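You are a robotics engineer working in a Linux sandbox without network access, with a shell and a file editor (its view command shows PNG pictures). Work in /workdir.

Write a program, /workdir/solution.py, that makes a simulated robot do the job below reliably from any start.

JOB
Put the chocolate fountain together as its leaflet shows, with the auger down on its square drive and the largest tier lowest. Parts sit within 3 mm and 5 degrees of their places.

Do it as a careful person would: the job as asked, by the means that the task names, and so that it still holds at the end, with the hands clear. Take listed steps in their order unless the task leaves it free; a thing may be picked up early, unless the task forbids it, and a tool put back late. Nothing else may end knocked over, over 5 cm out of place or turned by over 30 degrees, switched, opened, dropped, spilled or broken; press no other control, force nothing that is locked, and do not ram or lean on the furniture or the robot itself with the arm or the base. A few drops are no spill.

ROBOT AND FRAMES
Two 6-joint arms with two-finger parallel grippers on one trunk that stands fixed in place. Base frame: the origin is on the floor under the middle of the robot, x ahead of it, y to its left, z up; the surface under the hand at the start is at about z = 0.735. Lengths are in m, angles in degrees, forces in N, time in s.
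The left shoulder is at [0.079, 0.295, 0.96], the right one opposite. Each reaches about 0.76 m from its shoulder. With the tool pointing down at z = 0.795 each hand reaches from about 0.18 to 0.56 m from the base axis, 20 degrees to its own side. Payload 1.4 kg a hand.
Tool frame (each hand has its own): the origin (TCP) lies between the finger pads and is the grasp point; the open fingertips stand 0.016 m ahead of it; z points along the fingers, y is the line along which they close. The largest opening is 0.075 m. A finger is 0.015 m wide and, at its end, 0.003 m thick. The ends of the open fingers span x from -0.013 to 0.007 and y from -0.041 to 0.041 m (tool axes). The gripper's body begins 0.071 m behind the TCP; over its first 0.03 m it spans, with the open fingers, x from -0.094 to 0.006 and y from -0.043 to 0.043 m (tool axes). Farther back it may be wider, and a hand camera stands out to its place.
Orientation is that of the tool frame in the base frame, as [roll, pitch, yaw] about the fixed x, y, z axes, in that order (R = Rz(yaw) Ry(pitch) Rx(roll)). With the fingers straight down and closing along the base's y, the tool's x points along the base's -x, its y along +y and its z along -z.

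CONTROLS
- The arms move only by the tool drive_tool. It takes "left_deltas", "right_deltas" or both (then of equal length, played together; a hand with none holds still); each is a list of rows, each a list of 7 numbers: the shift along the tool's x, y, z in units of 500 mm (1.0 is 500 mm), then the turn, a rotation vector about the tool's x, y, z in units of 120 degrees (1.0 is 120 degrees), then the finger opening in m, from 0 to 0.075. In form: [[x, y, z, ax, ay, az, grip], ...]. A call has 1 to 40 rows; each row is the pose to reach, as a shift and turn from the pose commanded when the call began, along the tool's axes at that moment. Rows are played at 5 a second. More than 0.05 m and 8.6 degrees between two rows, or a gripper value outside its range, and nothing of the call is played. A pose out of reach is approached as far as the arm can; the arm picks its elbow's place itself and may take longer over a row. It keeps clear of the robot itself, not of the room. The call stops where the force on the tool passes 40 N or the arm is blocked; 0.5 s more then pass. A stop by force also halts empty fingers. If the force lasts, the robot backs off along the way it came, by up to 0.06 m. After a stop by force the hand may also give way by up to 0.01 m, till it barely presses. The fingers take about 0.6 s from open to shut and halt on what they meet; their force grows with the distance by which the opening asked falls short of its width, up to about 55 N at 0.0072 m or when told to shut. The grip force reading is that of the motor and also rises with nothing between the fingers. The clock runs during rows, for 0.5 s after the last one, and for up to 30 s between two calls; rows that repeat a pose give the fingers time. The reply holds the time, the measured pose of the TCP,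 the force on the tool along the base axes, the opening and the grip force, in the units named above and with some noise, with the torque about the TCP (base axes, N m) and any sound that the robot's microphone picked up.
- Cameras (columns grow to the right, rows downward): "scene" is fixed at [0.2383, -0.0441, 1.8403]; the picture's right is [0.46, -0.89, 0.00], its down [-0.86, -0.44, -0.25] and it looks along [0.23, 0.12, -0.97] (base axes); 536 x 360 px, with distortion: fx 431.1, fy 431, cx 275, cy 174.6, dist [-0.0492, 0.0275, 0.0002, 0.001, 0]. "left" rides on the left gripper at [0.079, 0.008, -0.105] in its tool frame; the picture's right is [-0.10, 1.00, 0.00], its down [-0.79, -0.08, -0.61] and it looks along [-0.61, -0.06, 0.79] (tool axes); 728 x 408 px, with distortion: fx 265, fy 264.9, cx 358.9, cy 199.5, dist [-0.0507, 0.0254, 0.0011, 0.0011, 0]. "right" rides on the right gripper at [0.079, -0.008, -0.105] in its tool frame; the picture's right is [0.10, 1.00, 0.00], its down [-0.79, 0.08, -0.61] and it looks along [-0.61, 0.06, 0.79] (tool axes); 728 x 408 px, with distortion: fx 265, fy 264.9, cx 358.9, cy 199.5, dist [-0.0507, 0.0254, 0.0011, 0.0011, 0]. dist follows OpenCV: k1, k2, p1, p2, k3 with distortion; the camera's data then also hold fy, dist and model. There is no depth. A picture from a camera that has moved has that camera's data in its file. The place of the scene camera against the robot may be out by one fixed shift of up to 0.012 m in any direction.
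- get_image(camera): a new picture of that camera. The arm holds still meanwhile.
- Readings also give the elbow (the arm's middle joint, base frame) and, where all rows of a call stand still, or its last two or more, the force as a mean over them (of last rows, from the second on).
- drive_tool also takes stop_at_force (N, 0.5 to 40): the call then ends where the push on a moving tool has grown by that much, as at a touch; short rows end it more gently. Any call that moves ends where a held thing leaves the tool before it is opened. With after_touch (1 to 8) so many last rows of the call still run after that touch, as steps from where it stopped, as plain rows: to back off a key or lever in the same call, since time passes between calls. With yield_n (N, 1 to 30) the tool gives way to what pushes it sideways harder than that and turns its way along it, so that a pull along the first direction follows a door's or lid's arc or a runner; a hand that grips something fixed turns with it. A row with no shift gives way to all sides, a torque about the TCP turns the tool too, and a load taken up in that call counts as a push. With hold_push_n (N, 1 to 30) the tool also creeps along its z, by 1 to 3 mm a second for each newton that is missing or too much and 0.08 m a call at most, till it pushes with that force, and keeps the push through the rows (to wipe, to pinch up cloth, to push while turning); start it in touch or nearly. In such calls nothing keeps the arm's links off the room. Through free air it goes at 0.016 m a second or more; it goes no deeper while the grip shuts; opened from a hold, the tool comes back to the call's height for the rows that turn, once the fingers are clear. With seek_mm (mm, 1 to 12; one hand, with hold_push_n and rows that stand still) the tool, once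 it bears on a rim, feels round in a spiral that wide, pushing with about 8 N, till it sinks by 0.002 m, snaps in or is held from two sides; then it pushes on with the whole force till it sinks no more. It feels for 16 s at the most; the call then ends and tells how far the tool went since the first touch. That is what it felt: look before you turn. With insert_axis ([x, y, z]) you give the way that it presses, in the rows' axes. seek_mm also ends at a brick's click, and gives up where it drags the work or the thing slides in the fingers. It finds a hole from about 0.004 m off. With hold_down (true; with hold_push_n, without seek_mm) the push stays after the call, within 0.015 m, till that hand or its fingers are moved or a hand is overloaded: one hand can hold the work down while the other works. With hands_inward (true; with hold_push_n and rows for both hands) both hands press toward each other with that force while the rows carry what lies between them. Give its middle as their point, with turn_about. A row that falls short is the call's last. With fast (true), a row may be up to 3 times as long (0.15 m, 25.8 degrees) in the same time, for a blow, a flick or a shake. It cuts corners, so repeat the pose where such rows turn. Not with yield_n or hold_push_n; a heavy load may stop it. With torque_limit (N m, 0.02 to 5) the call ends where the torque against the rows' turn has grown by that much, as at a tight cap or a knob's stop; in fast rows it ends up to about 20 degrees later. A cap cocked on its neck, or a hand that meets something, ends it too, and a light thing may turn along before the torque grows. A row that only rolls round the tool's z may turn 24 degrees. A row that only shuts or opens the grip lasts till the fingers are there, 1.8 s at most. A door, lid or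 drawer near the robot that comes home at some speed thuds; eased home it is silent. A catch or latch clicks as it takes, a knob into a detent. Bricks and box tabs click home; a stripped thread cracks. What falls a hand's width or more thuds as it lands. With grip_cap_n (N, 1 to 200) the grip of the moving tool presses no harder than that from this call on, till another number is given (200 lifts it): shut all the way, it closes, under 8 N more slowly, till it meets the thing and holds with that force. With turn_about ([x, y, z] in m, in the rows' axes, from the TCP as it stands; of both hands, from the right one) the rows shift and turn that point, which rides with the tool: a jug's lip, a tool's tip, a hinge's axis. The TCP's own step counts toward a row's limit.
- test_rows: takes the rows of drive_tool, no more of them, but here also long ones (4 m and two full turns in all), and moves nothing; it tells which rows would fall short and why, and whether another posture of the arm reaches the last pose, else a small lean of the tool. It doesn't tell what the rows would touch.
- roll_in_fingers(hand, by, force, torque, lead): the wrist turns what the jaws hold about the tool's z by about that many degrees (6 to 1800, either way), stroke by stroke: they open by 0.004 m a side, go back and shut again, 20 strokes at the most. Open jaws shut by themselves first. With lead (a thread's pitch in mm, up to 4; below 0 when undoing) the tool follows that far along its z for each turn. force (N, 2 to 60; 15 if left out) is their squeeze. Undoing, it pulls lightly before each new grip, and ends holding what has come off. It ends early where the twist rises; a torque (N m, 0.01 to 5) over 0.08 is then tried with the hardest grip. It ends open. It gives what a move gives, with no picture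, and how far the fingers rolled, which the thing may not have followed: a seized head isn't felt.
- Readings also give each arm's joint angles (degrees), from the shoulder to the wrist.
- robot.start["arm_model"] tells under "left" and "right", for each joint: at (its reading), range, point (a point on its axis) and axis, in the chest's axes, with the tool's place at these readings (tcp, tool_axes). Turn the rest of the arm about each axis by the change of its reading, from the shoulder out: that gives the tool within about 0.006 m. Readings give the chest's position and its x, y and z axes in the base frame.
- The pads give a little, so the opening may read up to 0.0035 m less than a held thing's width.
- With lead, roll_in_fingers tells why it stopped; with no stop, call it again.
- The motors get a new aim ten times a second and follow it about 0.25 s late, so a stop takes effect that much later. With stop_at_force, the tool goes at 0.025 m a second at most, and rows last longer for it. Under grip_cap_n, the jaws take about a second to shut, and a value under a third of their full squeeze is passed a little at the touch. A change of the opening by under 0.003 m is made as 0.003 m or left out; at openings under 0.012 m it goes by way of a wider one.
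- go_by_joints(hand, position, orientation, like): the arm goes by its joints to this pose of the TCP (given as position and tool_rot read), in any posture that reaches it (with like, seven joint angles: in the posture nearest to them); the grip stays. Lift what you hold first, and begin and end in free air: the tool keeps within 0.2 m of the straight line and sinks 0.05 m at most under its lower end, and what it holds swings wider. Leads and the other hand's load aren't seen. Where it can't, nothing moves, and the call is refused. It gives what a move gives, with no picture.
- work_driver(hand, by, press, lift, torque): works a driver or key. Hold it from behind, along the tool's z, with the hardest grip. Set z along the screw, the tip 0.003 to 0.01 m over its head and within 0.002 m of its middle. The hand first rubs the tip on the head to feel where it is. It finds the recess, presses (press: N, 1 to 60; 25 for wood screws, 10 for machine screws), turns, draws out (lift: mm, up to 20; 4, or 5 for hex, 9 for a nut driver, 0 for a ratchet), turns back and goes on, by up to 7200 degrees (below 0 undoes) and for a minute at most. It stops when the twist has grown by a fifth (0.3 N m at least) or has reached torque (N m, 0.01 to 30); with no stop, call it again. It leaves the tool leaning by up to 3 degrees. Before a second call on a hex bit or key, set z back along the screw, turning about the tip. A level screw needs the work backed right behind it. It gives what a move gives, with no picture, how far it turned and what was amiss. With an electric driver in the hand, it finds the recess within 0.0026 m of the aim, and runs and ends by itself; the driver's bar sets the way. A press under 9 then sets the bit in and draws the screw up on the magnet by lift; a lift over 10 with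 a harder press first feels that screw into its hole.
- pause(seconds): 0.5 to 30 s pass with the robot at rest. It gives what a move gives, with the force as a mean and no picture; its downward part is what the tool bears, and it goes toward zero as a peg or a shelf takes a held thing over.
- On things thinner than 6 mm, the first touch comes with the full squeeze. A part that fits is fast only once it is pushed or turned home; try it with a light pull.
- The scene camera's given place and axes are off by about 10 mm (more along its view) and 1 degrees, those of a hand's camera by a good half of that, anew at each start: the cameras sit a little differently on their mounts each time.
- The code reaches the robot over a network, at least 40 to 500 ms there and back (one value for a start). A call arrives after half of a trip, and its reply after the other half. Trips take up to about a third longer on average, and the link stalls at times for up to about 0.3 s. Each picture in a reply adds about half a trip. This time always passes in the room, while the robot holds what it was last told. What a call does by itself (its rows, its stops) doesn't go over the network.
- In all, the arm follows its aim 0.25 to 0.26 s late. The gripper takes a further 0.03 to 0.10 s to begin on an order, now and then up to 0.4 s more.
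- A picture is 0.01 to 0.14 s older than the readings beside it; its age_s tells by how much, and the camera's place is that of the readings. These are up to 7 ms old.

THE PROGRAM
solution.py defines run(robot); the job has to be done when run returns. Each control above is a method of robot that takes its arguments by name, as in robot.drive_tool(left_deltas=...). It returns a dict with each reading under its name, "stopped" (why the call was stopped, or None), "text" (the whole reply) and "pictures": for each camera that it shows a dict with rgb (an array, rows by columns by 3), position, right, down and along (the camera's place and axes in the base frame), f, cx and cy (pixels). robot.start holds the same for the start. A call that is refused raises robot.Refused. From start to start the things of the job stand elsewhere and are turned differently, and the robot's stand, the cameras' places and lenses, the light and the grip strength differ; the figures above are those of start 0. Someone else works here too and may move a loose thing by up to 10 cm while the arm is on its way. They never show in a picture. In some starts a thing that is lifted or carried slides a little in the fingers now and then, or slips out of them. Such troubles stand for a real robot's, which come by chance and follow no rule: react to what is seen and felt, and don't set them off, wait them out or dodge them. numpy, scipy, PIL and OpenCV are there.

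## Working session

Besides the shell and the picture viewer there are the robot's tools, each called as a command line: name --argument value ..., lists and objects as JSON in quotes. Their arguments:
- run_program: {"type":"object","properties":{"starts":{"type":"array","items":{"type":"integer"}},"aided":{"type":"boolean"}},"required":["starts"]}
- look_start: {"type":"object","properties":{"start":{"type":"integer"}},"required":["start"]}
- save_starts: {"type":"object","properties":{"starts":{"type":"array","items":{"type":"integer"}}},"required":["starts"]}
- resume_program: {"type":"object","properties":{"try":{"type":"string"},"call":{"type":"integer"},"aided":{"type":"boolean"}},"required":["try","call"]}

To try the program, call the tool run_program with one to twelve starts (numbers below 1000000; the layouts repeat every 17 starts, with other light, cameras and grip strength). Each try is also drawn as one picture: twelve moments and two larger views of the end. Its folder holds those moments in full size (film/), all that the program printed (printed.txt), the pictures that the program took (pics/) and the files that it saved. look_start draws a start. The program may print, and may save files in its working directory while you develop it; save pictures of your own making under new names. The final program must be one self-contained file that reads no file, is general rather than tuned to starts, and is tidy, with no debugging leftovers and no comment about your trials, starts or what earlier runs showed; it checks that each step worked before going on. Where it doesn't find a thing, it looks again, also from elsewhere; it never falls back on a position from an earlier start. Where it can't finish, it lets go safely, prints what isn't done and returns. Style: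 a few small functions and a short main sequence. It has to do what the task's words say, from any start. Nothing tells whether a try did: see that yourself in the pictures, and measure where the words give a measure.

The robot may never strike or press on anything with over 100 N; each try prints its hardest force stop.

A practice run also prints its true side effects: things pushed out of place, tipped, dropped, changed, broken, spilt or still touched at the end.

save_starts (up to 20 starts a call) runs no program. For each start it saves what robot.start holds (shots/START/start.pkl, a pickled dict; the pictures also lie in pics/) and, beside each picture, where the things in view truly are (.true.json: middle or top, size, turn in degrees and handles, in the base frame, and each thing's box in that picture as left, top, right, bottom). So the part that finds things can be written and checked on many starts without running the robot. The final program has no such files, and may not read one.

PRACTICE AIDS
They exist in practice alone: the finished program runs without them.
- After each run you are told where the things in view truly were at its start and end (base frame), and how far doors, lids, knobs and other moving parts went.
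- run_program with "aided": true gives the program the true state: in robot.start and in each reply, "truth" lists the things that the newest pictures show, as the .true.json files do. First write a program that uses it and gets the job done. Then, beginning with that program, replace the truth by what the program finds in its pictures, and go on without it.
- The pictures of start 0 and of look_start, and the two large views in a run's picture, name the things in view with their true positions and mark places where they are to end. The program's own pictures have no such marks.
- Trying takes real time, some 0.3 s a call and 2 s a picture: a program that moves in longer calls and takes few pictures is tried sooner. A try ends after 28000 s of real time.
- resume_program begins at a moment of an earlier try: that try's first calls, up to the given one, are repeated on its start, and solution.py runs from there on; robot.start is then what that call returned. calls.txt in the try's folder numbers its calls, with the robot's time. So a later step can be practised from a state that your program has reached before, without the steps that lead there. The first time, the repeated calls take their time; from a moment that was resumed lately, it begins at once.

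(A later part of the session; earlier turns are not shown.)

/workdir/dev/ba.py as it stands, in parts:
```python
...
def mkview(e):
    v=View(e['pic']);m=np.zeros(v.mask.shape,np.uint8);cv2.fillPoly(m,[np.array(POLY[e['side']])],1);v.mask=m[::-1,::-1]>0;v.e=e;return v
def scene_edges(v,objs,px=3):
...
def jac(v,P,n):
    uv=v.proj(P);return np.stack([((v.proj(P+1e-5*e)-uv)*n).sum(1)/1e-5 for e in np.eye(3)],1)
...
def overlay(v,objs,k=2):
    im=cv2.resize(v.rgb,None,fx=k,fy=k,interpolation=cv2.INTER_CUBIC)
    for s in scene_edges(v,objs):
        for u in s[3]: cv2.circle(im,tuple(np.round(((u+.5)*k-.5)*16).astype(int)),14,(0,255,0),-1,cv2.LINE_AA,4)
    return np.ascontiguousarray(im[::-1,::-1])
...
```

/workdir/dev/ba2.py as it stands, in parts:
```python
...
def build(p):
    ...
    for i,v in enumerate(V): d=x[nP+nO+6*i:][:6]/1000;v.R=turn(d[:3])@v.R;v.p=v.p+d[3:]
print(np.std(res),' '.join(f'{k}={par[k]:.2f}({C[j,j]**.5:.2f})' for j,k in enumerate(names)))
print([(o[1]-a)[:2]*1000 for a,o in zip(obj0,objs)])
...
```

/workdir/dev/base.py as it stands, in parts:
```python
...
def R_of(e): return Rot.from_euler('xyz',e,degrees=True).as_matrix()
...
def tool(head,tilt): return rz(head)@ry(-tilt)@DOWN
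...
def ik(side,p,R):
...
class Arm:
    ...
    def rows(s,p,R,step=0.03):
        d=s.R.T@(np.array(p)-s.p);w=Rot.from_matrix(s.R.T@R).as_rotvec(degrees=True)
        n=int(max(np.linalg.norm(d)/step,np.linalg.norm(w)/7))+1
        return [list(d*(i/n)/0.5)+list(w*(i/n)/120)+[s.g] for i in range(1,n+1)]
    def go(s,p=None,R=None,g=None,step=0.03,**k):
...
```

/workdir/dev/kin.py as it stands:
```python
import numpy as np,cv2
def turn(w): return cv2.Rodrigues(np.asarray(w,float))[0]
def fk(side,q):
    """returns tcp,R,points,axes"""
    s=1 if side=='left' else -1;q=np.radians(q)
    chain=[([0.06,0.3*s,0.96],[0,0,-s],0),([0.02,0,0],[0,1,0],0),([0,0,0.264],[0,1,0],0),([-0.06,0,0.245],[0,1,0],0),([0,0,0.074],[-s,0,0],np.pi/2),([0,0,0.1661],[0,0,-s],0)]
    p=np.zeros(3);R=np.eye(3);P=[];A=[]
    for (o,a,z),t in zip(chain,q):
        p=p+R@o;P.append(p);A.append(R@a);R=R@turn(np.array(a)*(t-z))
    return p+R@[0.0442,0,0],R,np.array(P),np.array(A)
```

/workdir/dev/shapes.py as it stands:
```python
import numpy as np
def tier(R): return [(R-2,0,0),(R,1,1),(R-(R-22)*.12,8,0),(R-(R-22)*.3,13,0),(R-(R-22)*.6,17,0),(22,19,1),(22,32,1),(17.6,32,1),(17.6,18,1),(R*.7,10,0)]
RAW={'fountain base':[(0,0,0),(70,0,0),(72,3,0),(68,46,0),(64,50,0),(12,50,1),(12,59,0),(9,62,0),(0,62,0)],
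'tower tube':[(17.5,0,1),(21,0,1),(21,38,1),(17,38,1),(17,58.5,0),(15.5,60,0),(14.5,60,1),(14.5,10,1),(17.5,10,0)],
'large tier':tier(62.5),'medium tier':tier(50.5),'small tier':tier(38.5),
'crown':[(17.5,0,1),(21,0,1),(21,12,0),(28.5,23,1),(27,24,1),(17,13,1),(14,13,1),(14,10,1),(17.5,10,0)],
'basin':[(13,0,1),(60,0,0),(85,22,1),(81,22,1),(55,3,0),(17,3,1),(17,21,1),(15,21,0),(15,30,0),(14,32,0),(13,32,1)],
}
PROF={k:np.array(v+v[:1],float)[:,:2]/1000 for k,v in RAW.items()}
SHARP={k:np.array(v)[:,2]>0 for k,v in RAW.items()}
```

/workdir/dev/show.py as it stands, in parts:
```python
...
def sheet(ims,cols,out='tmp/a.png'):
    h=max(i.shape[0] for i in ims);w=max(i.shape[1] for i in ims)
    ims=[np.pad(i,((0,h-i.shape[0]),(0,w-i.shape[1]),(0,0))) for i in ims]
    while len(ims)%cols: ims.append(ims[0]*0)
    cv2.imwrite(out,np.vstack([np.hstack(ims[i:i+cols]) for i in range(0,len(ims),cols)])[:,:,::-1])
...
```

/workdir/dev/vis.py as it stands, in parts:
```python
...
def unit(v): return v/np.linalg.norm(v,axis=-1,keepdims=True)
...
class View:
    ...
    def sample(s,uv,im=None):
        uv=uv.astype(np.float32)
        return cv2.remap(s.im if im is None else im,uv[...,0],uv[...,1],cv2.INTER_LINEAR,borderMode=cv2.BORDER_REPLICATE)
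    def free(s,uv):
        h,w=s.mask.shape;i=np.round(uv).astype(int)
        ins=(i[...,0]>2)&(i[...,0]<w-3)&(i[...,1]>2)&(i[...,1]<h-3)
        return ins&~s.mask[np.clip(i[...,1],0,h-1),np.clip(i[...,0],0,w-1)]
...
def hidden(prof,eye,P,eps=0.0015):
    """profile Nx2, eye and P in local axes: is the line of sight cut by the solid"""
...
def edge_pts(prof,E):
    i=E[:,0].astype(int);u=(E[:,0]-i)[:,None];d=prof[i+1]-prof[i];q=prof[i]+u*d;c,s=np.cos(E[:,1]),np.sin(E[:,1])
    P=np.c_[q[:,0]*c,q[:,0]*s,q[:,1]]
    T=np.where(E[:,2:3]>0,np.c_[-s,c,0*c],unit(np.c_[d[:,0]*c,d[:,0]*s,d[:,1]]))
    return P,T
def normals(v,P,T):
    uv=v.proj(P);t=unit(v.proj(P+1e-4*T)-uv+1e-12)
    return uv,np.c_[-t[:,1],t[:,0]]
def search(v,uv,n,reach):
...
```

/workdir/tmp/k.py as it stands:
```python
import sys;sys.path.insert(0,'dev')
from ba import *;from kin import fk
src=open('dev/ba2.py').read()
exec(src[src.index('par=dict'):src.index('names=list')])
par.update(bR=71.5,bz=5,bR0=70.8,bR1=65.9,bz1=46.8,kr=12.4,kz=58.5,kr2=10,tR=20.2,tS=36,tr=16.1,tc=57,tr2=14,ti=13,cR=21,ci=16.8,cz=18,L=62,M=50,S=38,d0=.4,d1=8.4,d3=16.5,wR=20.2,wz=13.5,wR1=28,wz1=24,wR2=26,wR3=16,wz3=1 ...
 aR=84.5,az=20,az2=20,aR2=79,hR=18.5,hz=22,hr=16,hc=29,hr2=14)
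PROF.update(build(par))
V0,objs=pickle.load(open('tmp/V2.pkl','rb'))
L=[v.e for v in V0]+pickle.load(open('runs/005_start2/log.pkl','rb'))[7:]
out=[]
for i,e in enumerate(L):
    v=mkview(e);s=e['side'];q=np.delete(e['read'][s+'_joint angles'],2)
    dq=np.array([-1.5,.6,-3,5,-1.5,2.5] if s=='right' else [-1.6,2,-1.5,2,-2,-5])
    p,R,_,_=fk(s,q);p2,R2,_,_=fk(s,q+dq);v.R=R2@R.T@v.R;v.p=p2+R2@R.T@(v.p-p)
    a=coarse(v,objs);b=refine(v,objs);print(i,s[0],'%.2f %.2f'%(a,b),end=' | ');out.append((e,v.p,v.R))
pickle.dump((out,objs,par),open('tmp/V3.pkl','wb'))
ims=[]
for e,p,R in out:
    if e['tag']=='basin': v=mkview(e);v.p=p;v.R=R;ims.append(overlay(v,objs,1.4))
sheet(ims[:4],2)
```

View /workdir/tmp/a.png

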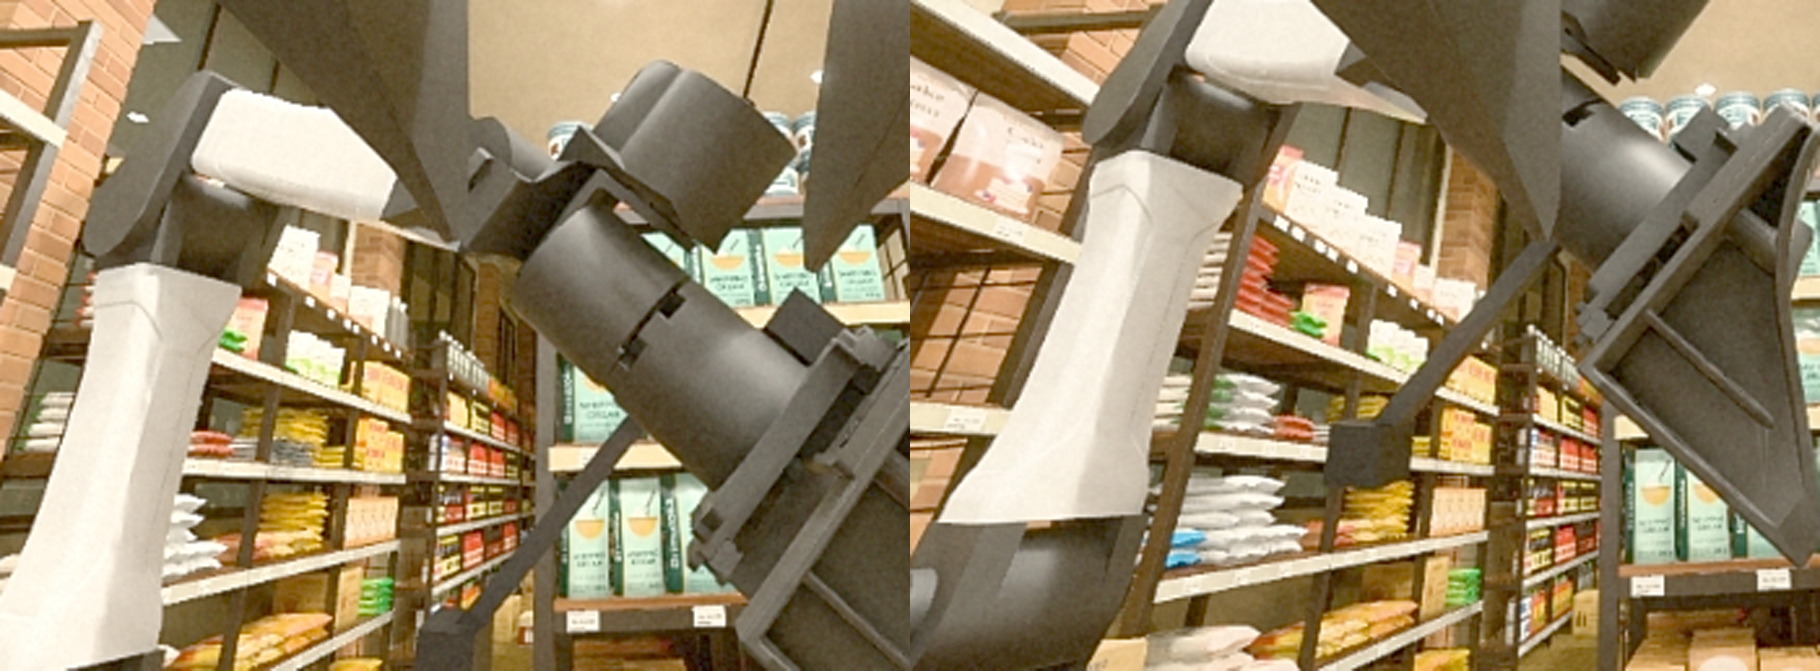

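```bash
cd /workdir; export OMP_NUM_THREADS=1 OPENBLAS_NUM_THREADS=1; sed -i "s/^    a=coarse(v,objs);b=refine(v,objs);print(i.*/    if sum(len(s[1]) for s in scene_edges(v,objs))<250: continue\n    a=coarse(v,objs);b=refine(v,objs);out.append((e,v.p,v.R))/" tmp/k.py; python3 tmp/k.py
cat > dev/ba3.py <<'E'
import sys;sys.path.insert(0,'dev')
from ba import *
src=open('dev/ba2.py').read()
exec(src[src.index('par=dict'):src.index('names=list')])
out,objs,par=pickle.load(open('tmp/V3.pkl','rb'));obj0=[np.round(o[1],3) for o in objs]
V=[]
for e,p,R in out: v=mkview(e);v.p=p;v.R=R;V.append(v)
mat=np.array([0.326,0.030,0.0,0.159,0.374])
def matpts(m):
    a=np.linspace(-.97,.97,40);b=np.linspace(-.98,.98,90)
    U=np.vstack([np.c_[a,a*0+1],np.c_[a,a*0-1],np.c_[b*0+1,b],np.c_[b*0-1,b]]);T=np.array([[1,0,0]]*40+[[-1,0,0]]*40+[[0,-1,0]]*90+[[0,1,0]]*90)
    R=turn([0,0,m[2]]);return np.c_[U*m[3:],0*U[:,0]]@R.T+[m[0],m[1],.747],T@R.T
def matsearch(v,uv,n,reach):
    s=np.arange(-reach-3,reach+3.1,.5);L=v.sample(uv[:,None]+s[None,:,None]*n[:,None]);c=L[...,0]-L[...,2]
    g=(c[:,2:]-c[:,:-2])*np.sign(np.median(c[:,-1]-c[:,0]));j=g[:,1:-1].argmax(1)+1;r=np.arange(len(j));a,b,c=g[r,j-1],g[r,j],g[r,j+1]
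    return s[1:-1][j]+np.clip(0.25*(a-c)/np.minimum(a-2*b+c,-1e-6),-.5,.5),np.clip((b-5)/5,0,1)
names=list(par);p0=dict(par);nP=len(names);nO=len(objs)*2+5;N=nP+nO+6*len(V);info={}
for reach in(5,4,4,3,3,3,2,2,2,1.5,1.5):
    PROF.update(build(par));dP=[build({**par,k:par[k]+.1}) for k in names]
    H=np.zeros((N,N));b=np.zeros(N);res=[]
    for i,v in enumerate(V):
        ix=np.r_[:nP+nO,nP+nO+6*i:nP+nO+6*i+6];rows=[]
        for k,E,P,uv,n in scene_edges(v,objs):
            nm=objs[k][0];off,w=search(v,uv,n,reach);G=jac(v,P,n);J=np.zeros((len(P),len(ix)))
            for j in range(nP):
                if (dP[j][nm]!=PROF[nm]).any(): J[:,j]=((edge_pts(dP[j][nm],E)[0]+objs[k][1]-P)*G).sum(1)*10
            J[:,nP+2*k:nP+2*k+2]=G[:,:2]/1000;J[:,-6:]=-np.c_[np.cross(P-v.p,G),G]/1000;rows.append((J,off,w))
        P,T=matpts(mat);uv,n=normals(v,P,T);m=v.free(uv)&((P-v.p)@v.R[:,2]>.03)
        for n2,p2 in objs: m&=~hidden(PROF[n2],v.p-p2,P-p2)
        if m.sum()>3:
            off,w=matsearch(v,uv[m],n[m],reach*1.5);G=jac(v,P[m],n[m]);J=np.zeros((m.sum(),len(ix)))
            for j in range(5): J[:,nP+nO-5+j]=((matpts(mat+np.eye(5)[j]/1000)[0]-P)[m]*G).sum(1)
            J[:,-6:]=-np.c_[np.cross(P[m]-v.p,G),G]/1000;rows.append((J,off,w*3))
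        for J,off,w in rows:
            w=w/(1+(off/(reach*.3))**2);H[np.ix_(ix,ix)]+=J.T@(J*w[:,None]);b[ix]+=J.T@(w*off);res+=list(off[w>.1])
        info[i]=H[np.ix_(ix[-6:],ix[-6:])].copy()
    pr=np.r_[np.full(nP,2),np.full(nO-5,200),np.full(5+6*len(V),.001)]
    b[:nP]+=pr[:nP]*[p0[k]-par[k] for k in names];b[nP:nP+nO-5]+=200*1000*np.array([(a-o[1])[:2] for a,o in zip(obj0,objs)]).ravel()
    C=np.linalg.inv(H+np.diag(pr));x=C@b*1.4
    for j,k in enumerate(names): par[k]+=x[j]
    for k,o in enumerate(objs): o[1][:2]+=x[nP+2*k:nP+2*k+2]/1000
    mat+=x[nP+nO-5:nP+nO]/1000
    for i,v in enumerate(V): d=x[nP+nO+6*i:][:6]/1000;v.R=turn(d[:3])@v.R;v.p=v.p+d[3:]
print(np.std(res),' '.join(f'{k}={par[k]:.2f}' for j,k in enumerate(names)),mat*1000)
pickle.dump(([(v.e,v.p,v.R) for v in V],objs,par),open('tmp/V4.pkl','wb'))
pickle.dump([dict(side=v.e['side'],tag=v.e['tag'],read=v.e['read'],p=v.p,R=v.R,p0=v.p0,R0=v.R0,H=info[i]) for i,v in enumerate(V)],open('tmp/poses.pkl','wb'))
sheet([overlay(v,objs,1.4)[230:] for v in V if v.e['tag']=='basin'][:4],2)
E
time python3 dev/ba3.py
```

```text
0.4522728325178463 bR=71.61 bz=7.47 bR0=68.62 bR1=65.78 bz1=47.08 bR2=62.99 bH=49.95 kr=12.46 kz=58.18 kr2=10.44 kH=61.96 tR=20.22 tS=35.91 tr=16.20 tc=57.03 tr2=12.87 ti=12.82 tH=60.17 cR=21.02 ci=16.68 cz=18.58 czi=18.36 cH=32.14 L=61.99 M=50.01 S=38.14 d0=0.46 d1=8.54 d2=13.16 d3=16.69 wR=20.09 wz=14.05 wR1=27.72 wz1=23.57 wR2=26.26 wz2=24.92 wR3=16.07 wz3=12.75 wi=13.10 wz4=12.34 aR0=59.69 aR=86.45 az=27.74 aR2=80.77 az2=27.36 aR3=55.00 af=-0.50 hR=17.03 hz=24.02 hr=15.16 hc=27.27 hr2=12.73 hH=32.08 hi=12.71 [325.56  30.18  -4.82 156.55 371.68]
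real	0m38.265s
user	0m36.338s
sys	0m0.764s
```

View /workdir/tmp/a.png

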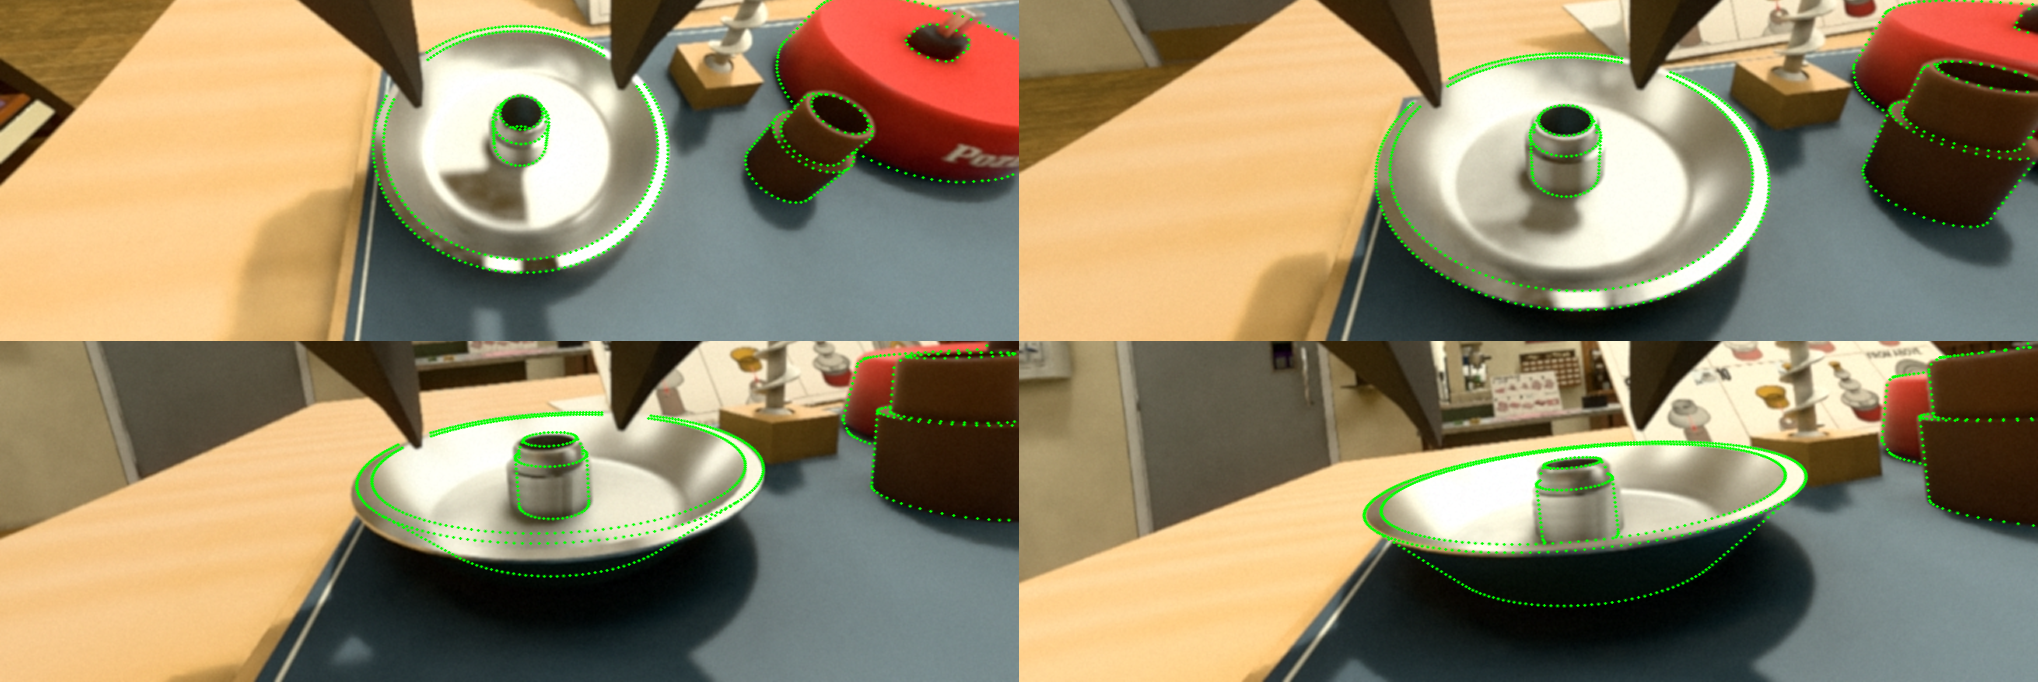

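```bash
cd /workdir; export OMP_NUM_THREADS=1 OPENBLAS_NUM_THREADS=1; sed -i "s/ aR=84.5,az=20,az2=20,aR2=79,hR=18.5,hz=22,hr=16,hc=29,hr2=14/ aR=86,az=28,az2=28,aR2=80.5,hR=20.2,hz=22,hr=16.2,hc=29,hr2=13.5,af=4,aR0=60/; s/tr2=14,/tr2=13.5,/" tmp/k.py; python3 tmp/k.py; python3 dev/ba3.py
cat > tmp/j.py <<'E'
import sys;sys.path.insert(0,'dev')
from ba import *;from kin import fk
D=pickle.load(open('tmp/poses.pkl','rb'))
def feats(d,prev):
    s=d['side'];q=np.delete(d['read'][s+'_joint angles'],2);p,R,P,A=fk(s,q)
    J=np.c_[A,np.cross(A,d['p0']-P)].T;M=np.zeros((6,6));M[:3,:3]=R;M[3:,3:]=R
    ms=[(1.0,(P[1]+P[2])/2,1),(1.0,(P[2]+P[3])/2,2),(.5,P[4],3),(.9,(P[4]+P[5])/2,4)]
    tau=np.array([sum(A[j]@np.cross(c-P[j],[0,0,-9.8*m]) for m,c,l in ms if l>=j) for j in range(6)])
    qr=np.radians(q);B=np.zeros((6,6));B[:3,:3]=np.eye(3);B[3:,3:]=np.eye(3);B[3:,:3]=np.cross(np.eye(3),d['p0']-P[0]).T
    qp=np.delete(prev['read'][s+'_joint angles'],2)
    link=np.array([np.r_[0,0,0,unit(P[j+1]-P[j])] for j in range(4)]).T
    return dict(off=J,mount=M,gain=J*(qr-np.radians([20,20,110,40,90,0])),sag=(J*tau)[:,1:5],sin=J*np.sin(qr),cos=J*np.cos(qr),back=J*np.sign(q-qp),base=B,link=link,sg=(J*np.tanh(tau*20))[:,3:5]),q
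for side in('right','left'):
    DD=[d for d in D if d['side']==side];F=[feats(d,DD[max(i-1,0)])[0] for i,d in enumerate(DD)]
    for keys in('off mount','off mount sag','off mount gain','off mount sag gain','off mount sag back','off mount sag sg','off mount sag base','off mount sag link','off mount sag sin cos','off mount sag sin cos back base link sg'):
        X=[np.hstack([f[k] for k in keys.split()]) for f in F];x=np.zeros(X[0].shape[1]);w=np.ones(len(X))
        for it in range(8):
            E=[]
            for d,Xi in zip(DD,X):
                q=np.delete(d['read'][side+'_joint angles'],2);p,R,_,_=fk(side,q);p2,R2,_,_=fk(side,q+np.degrees(x[:6]))
                Rc=R2@R.T@d['R0'];pc=p2+R2@R.T@(d['p0']-p)
                E.append(np.r_[Rot.from_matrix(d['R']@Rc.T).as_rotvec(),d['p']-pc]-Xi[:,6:]@x[6:])
            W=[np.linalg.inv(np.linalg.inv(d['H']+1e-3*np.eye(6))*4+np.diag([1,1,1,.1,.1,.1])) for d in DD]
            chi=np.array([e@Wi@e*1e6 for e,Wi in zip(E,W)]);w=1/(1+chi/(3*np.median(chi)))
            x+=np.linalg.solve(sum(a*Xi.T@Wi@Xi for a,Xi,Wi in zip(w,X,W))+1e-3*np.eye(len(x)),sum(a*Xi.T@Wi@e for a,Xi,Wi,e in zip(w,X,W,E))-1e-3*x)
        E=np.array(E);print(side,keys,'chi %.1f'%np.median(chi),np.degrees(np.median(abs(E[:,:3]),0)),1000*np.median(abs(E[:,3:]),0))
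        if keys in('off mount sag back','off mount sag gain'):print('     ',np.degrees(x[:9]),x[9:12]*1000,np.degrees(x[12:]))
E
python3 tmp/j.py
```

```text
0.44530493999747534 bR=71.61 bz=7.52 bR0=69.03 bR1=65.78 bz1=47.16 bR2=63.01 bH=50.00 kr=12.47 kz=58.21 kr2=10.47 kH=61.99 tR=20.21 tS=35.94 tr=16.19 tc=56.55 tr2=12.82 ti=12.86 tH=60.21 cR=21.02 ci=16.68 cz=18.59 czi=18.37 cH=32.15 L=62.01 M=50.01 S=38.14 d0=0.47 d1=8.55 d2=13.19 d3=16.64 wR=20.08 wz=14.07 wR1=27.71 wz1=23.57 wR2=26.26 wz2=24.93 wR3=16.08 wz3=12.76 wi=13.10 wz4=12.35 aR0=59.45 aR=86.46 az=27.88 aR2=80.79 az2=27.47 aR3=55.00 af=2.86 hR=19.80 hz=21.95 hr=16.50 hc=27.08 hr2=12.70 hH=32.19 hi=12.71 [325.6   30.21  -4.91 156.59 371.72]
right off mount chi 144.8 [0.14 0.26 0.18] [1.78 2.03 1.68]
right off mount sag chi 71.5 [0.18 0.24 0.18] [1.87 2.23 1.09]
right off mount gain chi 104.6 [0.23 0.31 0.3 ] [2.2  1.45 1.59]
right off mount sag gain chi 62.0 [0.15 0.12 0.26] [1.66 1.33 0.99]
      [-0.98  5.66 -8.52  4.14 -1.33  1.75 -0.64 -0.95  1.13] [ -2.12  -1.84 -11.11] [-0.47  1.4  -1.37  1.6  -0.58  3.42  0.22 -1.44  1.12 -0.26]
right off mount sag back chi 69.2 [0.17 0.22 0.16] [1.82 1.89 1.2 ]
      [-1.16  2.55 -4.35  2.9  -1.45  1.68 -0.5  -1.    1.11] [ -2.55  -1.48 -12.71] [-0.02  0.6   0.17 -0.29 -0.16 -0.03  0.05  0.01  0.02 -0.  ]
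right off mount sag sg chi 69.0 [0.16 0.28 0.21] [1.82 2.34 1.04]
right off mount sag base chi 5.2 [0.05 0.06 0.1 ] [0.3 0.3 0.3]
right off mount sag link chi 82.5 [0.15 0.21 0.16] [1.85 1.61 0.33]
right off mount sag sin cos chi 74.9 [0.16 0.1  0.29] [1.7  1.5  1.28]
right off mount sag sin cos back base link sg chi 1.8 [0.03 0.02 0.04] [0.33 0.3  0.21]
left off mount chi 104.8 [0.25 0.07 0.13] [1.45 2.34 1.28]
left off mount sag chi 104.0 [0.29 0.15 0.14] [1.83 2.17 0.75]
left off mount gain chi 59.6 [0.23 0.17 0.22] [0.65 1.29 0.74]
left off mount sag gain chi 55.1 [0.23 0.15 0.21] [0.53 1.48 0.81]
      [-1.17  0.11 -1.64  2.4  -2.26 -2.43 -0.12  0.14  2.34] [1.54 6.56 0.55] [ 0.25 -0.13  0.74  1.29 -1.07 -2.18  0.17  0.44  0.53 -0.46]
left off mount sag back chi 52.4 [0.21 0.13 0.11] [1.15 1.47 0.95]
      [-1.04  2.29 -2.73  2.49 -2.24 -2.41 -0.12  0.2   2.3 ] [1.03 6.08 0.22] [-0.09  0.16  0.38  0.3  -0.27  0.03 -0.04 -0.02  0.2  -0.17]
left off mount sag sg chi 69.3 [0.22 0.14 0.15] [1.58 2.11 0.78]
left off mount sag base chi 6.3 [0.04 0.05 0.12] [0.25 0.39 0.19]
left off mount sag link chi 82.1 [0.25 0.08 0.13] [0.84 2.69 0.4 ]
left off mount sag sin cos chi 49.5 [0.21 0.16 0.26] [0.49 1.28 0.8 ]
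left off mount sag sin cos back base link sg chi 1.2 [0.02 0.04 0.03] [0.18 0.29 0.16]
```

```bash
cd /workdir; export OMP_NUM_THREADS=1 OPENBLAS_NUM_THREADS=1; python3 - <<'E'
s=open('tmp/j.py').read()
a=s.index("    for keys in(");b=s.index("\n",a)
s=s[:a]+"    for keys in['off mount '+k for k in('bt','base','bt sag','base sag','bt sag back','base sag back','base sag back gain','base sag back sg','base sag back link','base sag back sin cos')]:"+s[b:]
s=s.replace("base=B,","base=B,bt=B[:,3:],").replace("if keys in('off mount sag back','off mount sag gain')","if 'base sag back' in keys").replace("np.degrees(x[12:]))","np.degrees(x[12:15]),x[15:18]*1000,np.degrees(x[18:]))")
open('tmp/j.py','w').write(s)
E
python3 tmp/j.py
```

```text
right off mount bt chi 30.3 [0.16 0.21 0.2 ] [1.19 0.59 0.59]
right off mount base chi 5.7 [0.03 0.08 0.08] [0.44 0.36 0.24]
right off mount bt sag chi 22.2 [0.11 0.17 0.22] [0.72 0.45 0.45]
right off mount base sag chi 5.2 [0.05 0.06 0.1 ] [0.3 0.3 0.3]
right off mount bt sag back chi 18.3 [0.11 0.15 0.18] [0.89 0.47 0.4 ]
right off mount base sag back chi 2.9 [0.05 0.04 0.05] [0.41 0.26 0.24]
      [-0.06  0.32 -0.01  3.51 -1.82  1.93 -0.2  -0.89  2.02] [-0.29  6.13 -9.96] [-0.3  -0.83 -0.06] [15.58 -6.35 -3.63] [ 0.04  0.04  0.25  0.5  -0.11 -0.02 -0.01 -0.03 -0.04 -0.01]
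right off mount base sag back gain chi 2.7 [0.05 0.05 0.04] [0.37 0.29 0.24]
      [-0.06  0.42  0.31  3.22 -1.84  1.96 -0.18 -0.89  1.98] [ 0.03  6.19 -9.7 ] [-0.32 -0.8  -0.06] [16.11 -6.22 -2.59] [ 0.02  0.01  0.51  0.53 -0.11 -0.02 -0.01 -0.03 -0.05 -0.01  0.05  0.19  0.07  0.29  0.03 -0.01]
right off mount base sag back sg chi 2.0 [0.04 0.03 0.05] [0.38 0.3  0.2 ]
      [-0.06  0.34  0.17  3.35 -1.85  2.   -0.19 -0.88  1.94] [-0.1   6.19 -9.84] [-0.32 -0.81 -0.06] [15.83 -6.44 -3.04] [ 0.04  0.02  0.16  0.41 -0.11 -0.    0.01 -0.   -0.04 -0.01  0.16  0.01]
right off mount base sag back link chi 2.4 [0.05 0.04 0.05] [0.31 0.3  0.29]
      [-0.05  0.28  0.07  3.49 -1.85  1.99 -0.18 -0.91  1.98] [ -0.11   6.07 -10.41] [-0.34 -0.8  -0.05] [15.99 -6.37 -4.04] [ 0.04  0.03  0.27  0.46 -0.11 -0.02 -0.01 -0.03 -0.04 -0.01 -0.03  0.07 -0.    0.06]
right off mount base sag back sin cos chi 2.2 [0.04 0.05 0.04] [0.33 0.29 0.21]
      [-0.04  0.33  0.53  3.   -2.31  1.94 -0.2  -0.9   1.87] [ -0.11   5.95 -10.06] [-0.33 -0.8  -0.04] [16.16 -6.05 -3.37] [ 0.06 -0.06  0.56  0.92 -0.11 -0.01 -0.   -0.02 -0.05 -0.01  0.05 -0.12  0.06  0.41  0.48 -0.02 -0.09 -0.18 -0.05  0.09 -0.22  0.11]
left off mount bt chi 25.1 [0.19 0.21 0.12] [0.95 0.35 0.62]
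left off mount base chi 8.5 [0.06 0.06 0.12] [0.37 0.58 0.38]
left off mount bt sag chi 13.6 [0.16 0.16 0.13] [0.69 0.69 0.28]
left off mount base sag chi 6.3 [0.04 0.05 0.12] [0.25 0.39 0.19]
left off mount bt sag back chi 11.4 [0.16 0.13 0.06] [0.47 0.41 0.28]
left off mount base sag back chi 2.1 [0.04 0.05 0.04] [0.21 0.23 0.2 ]
      [-0.42  0.3  -0.03  2.48 -2.31 -2.33  0.02  0.2   2.2 ] [ 0.55  6.18 -0.99] [-0.01 -0.96  0.42] [ 9.87 -0.11 -3.23] [ 0.05  0.02  0.39  1.14 -0.13 -0.02 -0.02 -0.01 -0.03 -0.04]
left off mount base sag back gain chi 1.7 [0.03 0.04 0.04] [0.18 0.3  0.23]
      [-0.43  0.85 -0.08  2.29 -2.34 -2.35  0.02  0.24  2.21] [ 0.81  6.16 -0.99] [ 0.03 -0.95  0.43] [10.19 -0.27 -2.65] [-0.03  0.06  0.46  0.94 -0.14 -0.02 -0.02 -0.01 -0.03 -0.02  0.06  0.51  0.03  0.12 -0.02 -0.07]
left off mount base sag back sg chi 1.9 [0.03 0.05 0.04] [0.24 0.26 0.2 ]
      [-0.43  0.35  0.08  2.39 -2.32 -2.36  0.01  0.21  2.18] [ 0.65  6.08 -0.9 ] [-0.   -0.97  0.43] [ 9.97 -0.12 -2.93] [ 0.05  0.01  0.29  0.75 -0.13 -0.01 -0.01 -0.   -0.03 -0.04  0.11  0.07]
left off mount base sag back link chi 2.1 [0.04 0.04 0.04] [0.21 0.22 0.21]
      [-0.42  0.56 -0.34  2.44 -2.33 -2.33  0.    0.22  2.2 ] [ 0.48  6.14 -1.12] [-0.   -0.96  0.42] [10.09 -0.12 -2.92] [ 0.04  0.06  0.33  1.12 -0.13 -0.02 -0.02 -0.01 -0.03 -0.04 -0.08  0.    0.03 -0.  ]
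left off mount base sag back sin cos chi 1.5 [0.03 0.04 0.03] [0.17 0.3  0.19]
      [-0.32  1.    0.05  1.86 -2.5  -2.34  0.03  0.25  2.16] [ 0.95  6.06 -0.71] [ 0.   -0.95  0.32] [10.19 -0.39 -1.92] [-0.12  0.09  0.48  0.96 -0.14 -0.02 -0.01 -0.01 -0.03 -0.01 -0.01  1.2  -0.22  0.36  0.19 -0.07 -0.26  0.16  0.07  0.16  0.01 -0.09]
```

```bash
cd /workdir; cat > dev/e3.py <<'E'
def play(A,Q):
    rows=[]
    for q in Q:
        p,R,_,_=fk(A.side,q);rows.append(list(A.R.T@(p-A.p)/0.5)+list(Rot.from_matrix(A.R.T@R).as_rotvec(degrees=True)/120)+[A.g])
    o=A.o=A.r.drive_tool(**{A.side+'_deltas':rows});A.p,A.R=p,R
    return o
def rq(A,o): return ik(A.side,o[A.side+'_position'],R_of(o[A.side+'_tool_rot']))
def run(robot):
    np.set_printoptions(precision=2)
    L=Arm(robot,'left');R=Arm(robot,'right');A=R
    L.go([0.35,0.4,1.0],tool(20,20))
    R.go([0.42,-0.2,0.92],tool(20,50));q0=ik('right',R.p,R.R)
    for k in range(4):
        o=robot.pause(seconds=3);print('pause',rq(A,o)-q0)
    D=[]
    for sg in(1,-1,1,-1):
        o=play(A,[q0+sg*a for a in(1,2,3,3,2.5,2,1.5,1,.5,0,0)]);print('from',sg,rq(A,o)-q0,end=' ');D.append(o)
        o=robot.pause(seconds=2);print(rq(A,o)-q0)
    for amp,n,rep in((1,8,1),(2,8,1),(1,6,2),(1,14,1),(2,14,1),(1.5,10,2)):
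        for sg in(1,-1):
            o=play(A,[q0+sg*a for a in(1,2,3,3,2,1,0,0)]+[q0+np.array([.4,.4,.4,1,1,1])*amp*(1-i/n)*(-1)**i for i in range(n) for _ in range(rep)]+[q0]);print('dither',amp,n,rep,sg,rq(A,o)-q0,(o['right_position']-A.p)*1000)
    X=[]
    for o in D:
        p,Rr,P,Ax=fk('right',rq(A,o));X.append(np.cross(Ax,p-P)@o['right_wrist_force']+Ax@o['right_wrist_torque']);print('tau',X[-1],X[-1]/np.radians(rq(A,o)-q0))
    for side,Ar,s in(('right',R,-1),):
      for y,h,t,z in((-0.1,0,50,0.78),(-0.1,0,50,0.82),(-0.1,0,50,0.87),(-0.1,0,50,0.91),(-0.1,0,50,0.94),(-0.1,0,0,0.78),(-0.1,0,25,0.78),(-0.1,90,0,0.78),(-0.1,90,50,0.78),(0.05,90,50,0.78),(-0.3,90,0,0.78),(-0.3,0,0,0.78),(-0.3,90,40,0.78),(-0.3,0,0,0.9),(-0.5,0,0,0.78),(-0.45,0,0,0.78),(-0.55,0,0,0.78)):
        lo,hi=0.1,0.4;msg=''
        for k in range(7):
            x=(lo+hi)/2;o=robot.test_rows(right_deltas=Ar.rows([0.4,y,z],tool(h,t))[-1:]+Ar.rows([x,y,z],tool(h,t))[-1:])
            if 'short' in o['text']: lo=x;msg=o['text']
            else: hi=x;good=o['text']
        print(y,h,t,z,'x %.3f'%hi,'cam',(np.array([hi,y,z])+tool(h,t)@[0.079,0,-0.105])*1000,ik(side,[hi,y,z],tool(h,t)),msg[30:120])
    print(good)
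E
cat dev/base.py dev/kin.py dev/e3.py > solution.py
```

```text
(no output)
```

run_program --starts '[2]'

```text
start 2: the program ran to its end; ended at 139 s after 145 calls; force stops 0; side effects: none; picture: runs/006_start2/film.png
truly, at the start (base frame, m): fountain base middle [0.386, 0.03, 0.787], turned -90.0 degrees; tower tube middle [0.222, 0.17, 0.777], turned 77.0 degrees; basin middle [0.387, 0.305, 0.763], turned -90.0 degrees; tower tube middle [0.193, 0.051, 0.777], turned -19.0 degrees; auger middle [0.416, 0.155, 0.833], turned -90.0 degrees; medium tier middle [0.289, -0.156, 0.763], turned -91.0 degrees; large tier middle [0.399, -0.308, 0.763], turned -18.0 degrees; tower tube middle [0.34, 0.146, 0.777], turned 142.0 degrees; crown middle [0.39, -0.163, 0.759], turned -15.0 degrees; small tier middle [0.259, -0.27, 0.763], turned -90.0 degrees; fountain board middle [0.326, 0.03, 0.753], turned -90.0 degrees; fountain leaflet middle [0.622, 0.017, 0.868], turned -85.0 degrees
truly, at the end (base frame, m): fountain base middle [0.386, 0.03, 0.787], turned -90.0 degrees; tower tube middle [0.222, 0.17, 0.777], turned 77.0 degrees; basin middle [0.387, 0.305, 0.763], turned -90.0 degrees; tower tube middle [0.193, 0.051, 0.777], turned -19.0 degrees; auger middle [0.416, 0.155, 0.833], turned -90.0 degrees; medium tier middle [0.289, -0.156, 0.763], turned -91.0 degrees; large tier middle [0.399, -0.308, 0.763], turned -18.0 degrees; tower tube middle [0.34, 0.146, 0.777], turned 142.0 degrees; crown middle [0.39, -0.163, 0.759], turned -15.0 degrees; small tier middle [0.259, -0.27, 0.763], turned -90.0 degrees; fountain board middle [0.326, 0.03, 0.753], turned -90.0 degrees; fountain leaflet middle [0.622, 0.017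, 0.868], turned -85.0 degrees
5 m and 0.0 degrees; no cle
-0.1 0 50 0.91 x 0.121 cam [ -10.12 -100.    916.98] [100.68  -7.05 133.95  65.56 138.83 106.36] ow 2 (row 2: the arm would meet the robot's body; short by 0.004 m and 0.0 degrees; no cle
-0.1 0 50 0.94 x 0.121 cam [ -10.12 -100.    946.98] [100.68  -9.48 128.77  73.17 138.83 106.36] ow 2 (row 2: the arm would meet the robot's body; short by 0.004 m and 0.0 degrees; no cle
-0.1 0 0 0.78 x 0.168 cam [  88.97 -100.    885.  ] [ 52.73  15.49 138.66  25.85  90.    52.73] ow 2 (row 2: the arm would meet the robot's body; short by 0.006 m and 0.0 degrees; no cle
-0.1 0 25 0.78 x 0.309 cam [ 192.62 -100.    841.78] [ 42.47  19.13 133.59   8.3  106.58  39.68] ow 2 (row 2: the arm would meet the robot's body; short by 0.004 m and 0.0 degrees; no cle
-0.1 90 0 0.78 x 0.224 cam [ 224.22 -179.    885.  ] [ 56.08  22.59 127.9   29.51  90.   -33.92] ow 2 (row 2: the arm would meet the robot's body; short by 0.005 m and 0.0 degrees; no cle
-0.1 90 50 0.78 x 0.227 cam [ 226.56 -231.21  786.98] [ 31.27  10.35 162.86 -24.95  49.1  -46.62] ow 2 (row 2: the arm would meet the robot's body; short by 0.004 m and 0.0 degrees; no cle
0.05 90 50 0.78 x 0.227 cam [226.56 -81.21 786.98] [ 56.45  25.74 141.   -31.54  64.95 -23.09] ow 2 (row 2: the arm would meet the robot's body; short by 0.004 m and 0.0 degrees; no cle
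-0.3 90 0 0.78 x 0.224 cam [ 224.22 -379.    885.  ] [ 15.06   0.35 157.35  22.29  90.   -74.94] ow 2 (row 2: the arm would meet the robot's body; short by 0.005 m and 0.0 degrees; no cle
-0.3 0 0 0.78 x 0.203 cam [ 124.12 -300.    885.  ] [  0.     3.92 153.55  22.53  90.     0.  ] ow 2 (row 2: the arm would meet the robot's body; short by 0.003 m and 0.0 degrees; no cle
-0.3 90 40 0.78 x 0.231 cam [ 231.25 -428.01  809.65] [ -23.06   11.69  149.51   36.99   53.74 -119.06] ow 2 (row 2: joint 6 at its end (1 is at the shoulder); short by 0.007 m and 0.0 degrees; 
-0.3 0 0 0.9 x 0.212 cam [ 133.5 -300.  1005. ] [  0.   -13.97 135.29  58.68  90.     0.  ] ow 2 (row 2: the arm would meet the robot's body; short by 0.005 m and 0.0 degrees; no cle
-0.5 0 0 0.78 x 0.102 cam [  23.34 -500.    885.  ] [-66.6    9.69 146.58  23.72  90.   -66.6 ] 
-0.45 0 0 0.78 x 0.170 cam [  91.31 -450.    885.  ] [-44.15   9.23 147.18  23.59  90.   -44.15] ow 2 (row 2: the arm would meet the robot's body; short by 0.004 m and 0.0 degrees; no cle
-0.55 0 0 0.78 x 0.102 cam [  23.34 -550.    885.  ] [-70.91  17.71 135.41  26.88  90.   -70.91] 
every row is in reach
```

```bash
cd /workdir; head -28 runs/006_start2/printed.txt
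```

```text
go left [0.35 0.4  1.  ] err [-2.4 -0.6  0.7] [0.1 0.2 0.3] None [-18.9, -1.6, 0.0, 101.4, 60.4, 90.7, 1.2] [-0.85, -0.36, -0.69] 0.075 0.1
go right [ 0.42 -0.2   0.92] err [0.7 1.8 3.4] [-0.1 -0.5 -0.3] None [14.5, -6.1, 0.0, 136.2, -0.5, 86.2, -3.5] [0.01, 0.35, 0.8] 0.075 0.0
pause [ 0.55 -0.34 -0.27  0.16  0.79  0.39]
pause [ 0.55 -0.34 -0.27  0.16  0.79  0.39]
pause [ 0.55 -0.34 -0.27  0.16  0.79  0.39]
pause [ 0.55 -0.34 -0.27  0.16  0.79  0.39]
from 1 [0.22 0.23 0.28 0.38 0.18 0.2 ] [0.22 0.23 0.28 0.38 0.18 0.2 ]
from -1 [-0.06 -0.34 -0.09 -0.38 -0.07 -0.35] [-0.06 -0.34 -0.09 -0.38 -0.07 -0.35]
from 1 [0.31 0.19 0.24 0.05 0.47 0.17] [0.31 0.19 0.24 0.05 0.47 0.17]
from -1 [ 0.02 -0.07 -0.13 -0.02  0.17 -0.16] [-0.   -0.06 -0.11 -0.04  0.15 -0.18]
dither 1 8 1 1 [ 0.01  0.07  0.18 -0.05  0.02 -0.01] [-0.84 -0.21 -1.48]
dither 1 8 1 -1 [-0.05 -0.13  0.1   0.24 -0.12 -0.05] [-1.24 -0.31 -0.48]
dither 2 8 1 1 [ 0.16 -0.11  0.03  0.17  0.1  -0.1 ] [-0.84  0.49  0.02]
dither 2 8 1 -1 [ 0.07 -0.04 -0.17  0.2   0.08 -0.02] [0.16 0.29 0.82]
dither 1 6 2 1 [-0.02 -0.02 -0.02  0.15 -0.01 -0.02] [-0.34 -0.21 -0.08]
dither 1 6 2 -1 [0.24 0.07 0.03 0.09 0.15 0.01] [-0.84  0.99 -0.88]
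dither 1 14 1 1 [ 0.11 -0.02 -0.    0.32  0.2   0.05] [-1.04 -0.11 -0.68]
dither 1 14 1 -1 [ 0.02 -0.1   0.18  0.11  0.1  -0.2 ] [-1.14 -0.61 -0.88]
dither 2 14 1 1 [-0.    0.05 -0.04  0.1  -0.1  -0.01] [-0.24  0.19 -0.28]
dither 2 14 1 -1 [ 0.11  0.12 -0.17  0.54  0.2   0.1 ] [-1.04 -0.01 -1.08]
dither 1.5 10 2 1 [ 0.01 -0.16  0.21 -0.16  0.05  0.14] [-0.54 -0.11  0.02]
dither 1.5 10 2 -1 [-0.09 -0.04  0.13 -0.18 -0.1   0.01] [-0.04 -0.31 -0.08]
tau [ 0.55  0.02 -0.08 -0.06 -0.23  0.07] [146.75   4.93 -16.65  -8.51 -75.76  20.77]
tau [-0.04 -0.34 -0.3  -0.13  0.01 -0.01] [ 39.32  58.08 203.48  19.42  -6.01   2.02]
tau [ 0.11  0.2   0.52  0.32 -0.03  0.01] [ 20.19  62.18 125.1  390.96  -3.5    2.14]
tau [-0.03  0.22  0.49  0.22 -0.01 -0.  ] [-125.26 -176.26 -223.12 -766.87   -1.86    0.82]
-0.1 0 50 0.78 x 0.323 cam [ 191.44 -100.    786.98] [ 50.68  19.57 149.46 -26.09 126.34  38.12] ow 2 (row 2: the arm would meet the robot's body; short by 0.005 m and 0.0 degrees; no cle
-0.1 0 50 0.82 x 0.323 cam [ 191.44 -100.    826.98] [ 50.68   9.07 147.54 -13.67 126.34  38.12] ow 2 (row 2: the arm would meet the robot's body; short by 0.005 m and 0.0 degrees; no cle
```

```bash
cd /workdir; python3 - <<'E'
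s=open('dev/e3.py').read()
s=s[:s.index("    for k in range(4):")]+'''    rng=np.random.default_rng(0);p0=R.p.copy();R0=R.R.copy();bias=np.zeros(6)
    for name,pat in(('plain',[0,0]),('d1',[1,1,-.7,-.7,.45,.45,-.25,-.25,0]),('d2',[.5,-.5,.4,-.4,.3,-.3,.2,-.2,0])):
        E=[]
        for k in range(6):
            pt=p0+rng.normal(size=3)*0.006;qt=ik('right',pt,R0);bias=np.zeros(6);e=[]
            for it in range(5):
                o=play(A,[qt+bias+np.array([.4,.4,.4,1,1,1])*a for a in pat]);err=rq(A,o)-qt;bias-=err*(1 if name=='plain' else .7);e.append(np.linalg.norm(o['right_position']-pt)*1000)
                if k==0:print('   ',err,bias)
            E.append(e)
        print(name,np.mean(E,0),np.max(E,0))
    R.go([0.47,-0.12,0.85],tool(30,30),g=0);R.go([0.47,-0.12,0.775]);X=[];Y=[]
    for z in(0.76,0.75,0.74,0.73,0.72,0.71,0.73,0.75,0.77):
        o=R.go([0.47,-0.12,z]);q=rq(A,o);p,Rr,P,Ax=fk('right',q);tau=np.cross(Ax,p-P)@o['right_mean force']+Ax@o['right_wrist_torque'];print('  tau',tau,q-ik('right',R.p,R.R),tau/np.radians(q-ik('right',R.p,R.R)))
'''
open('dev/e4.py','w').write(s)
E
cat dev/base.py dev/kin.py dev/e4.py > solution.py
```

```text
(no output)
```

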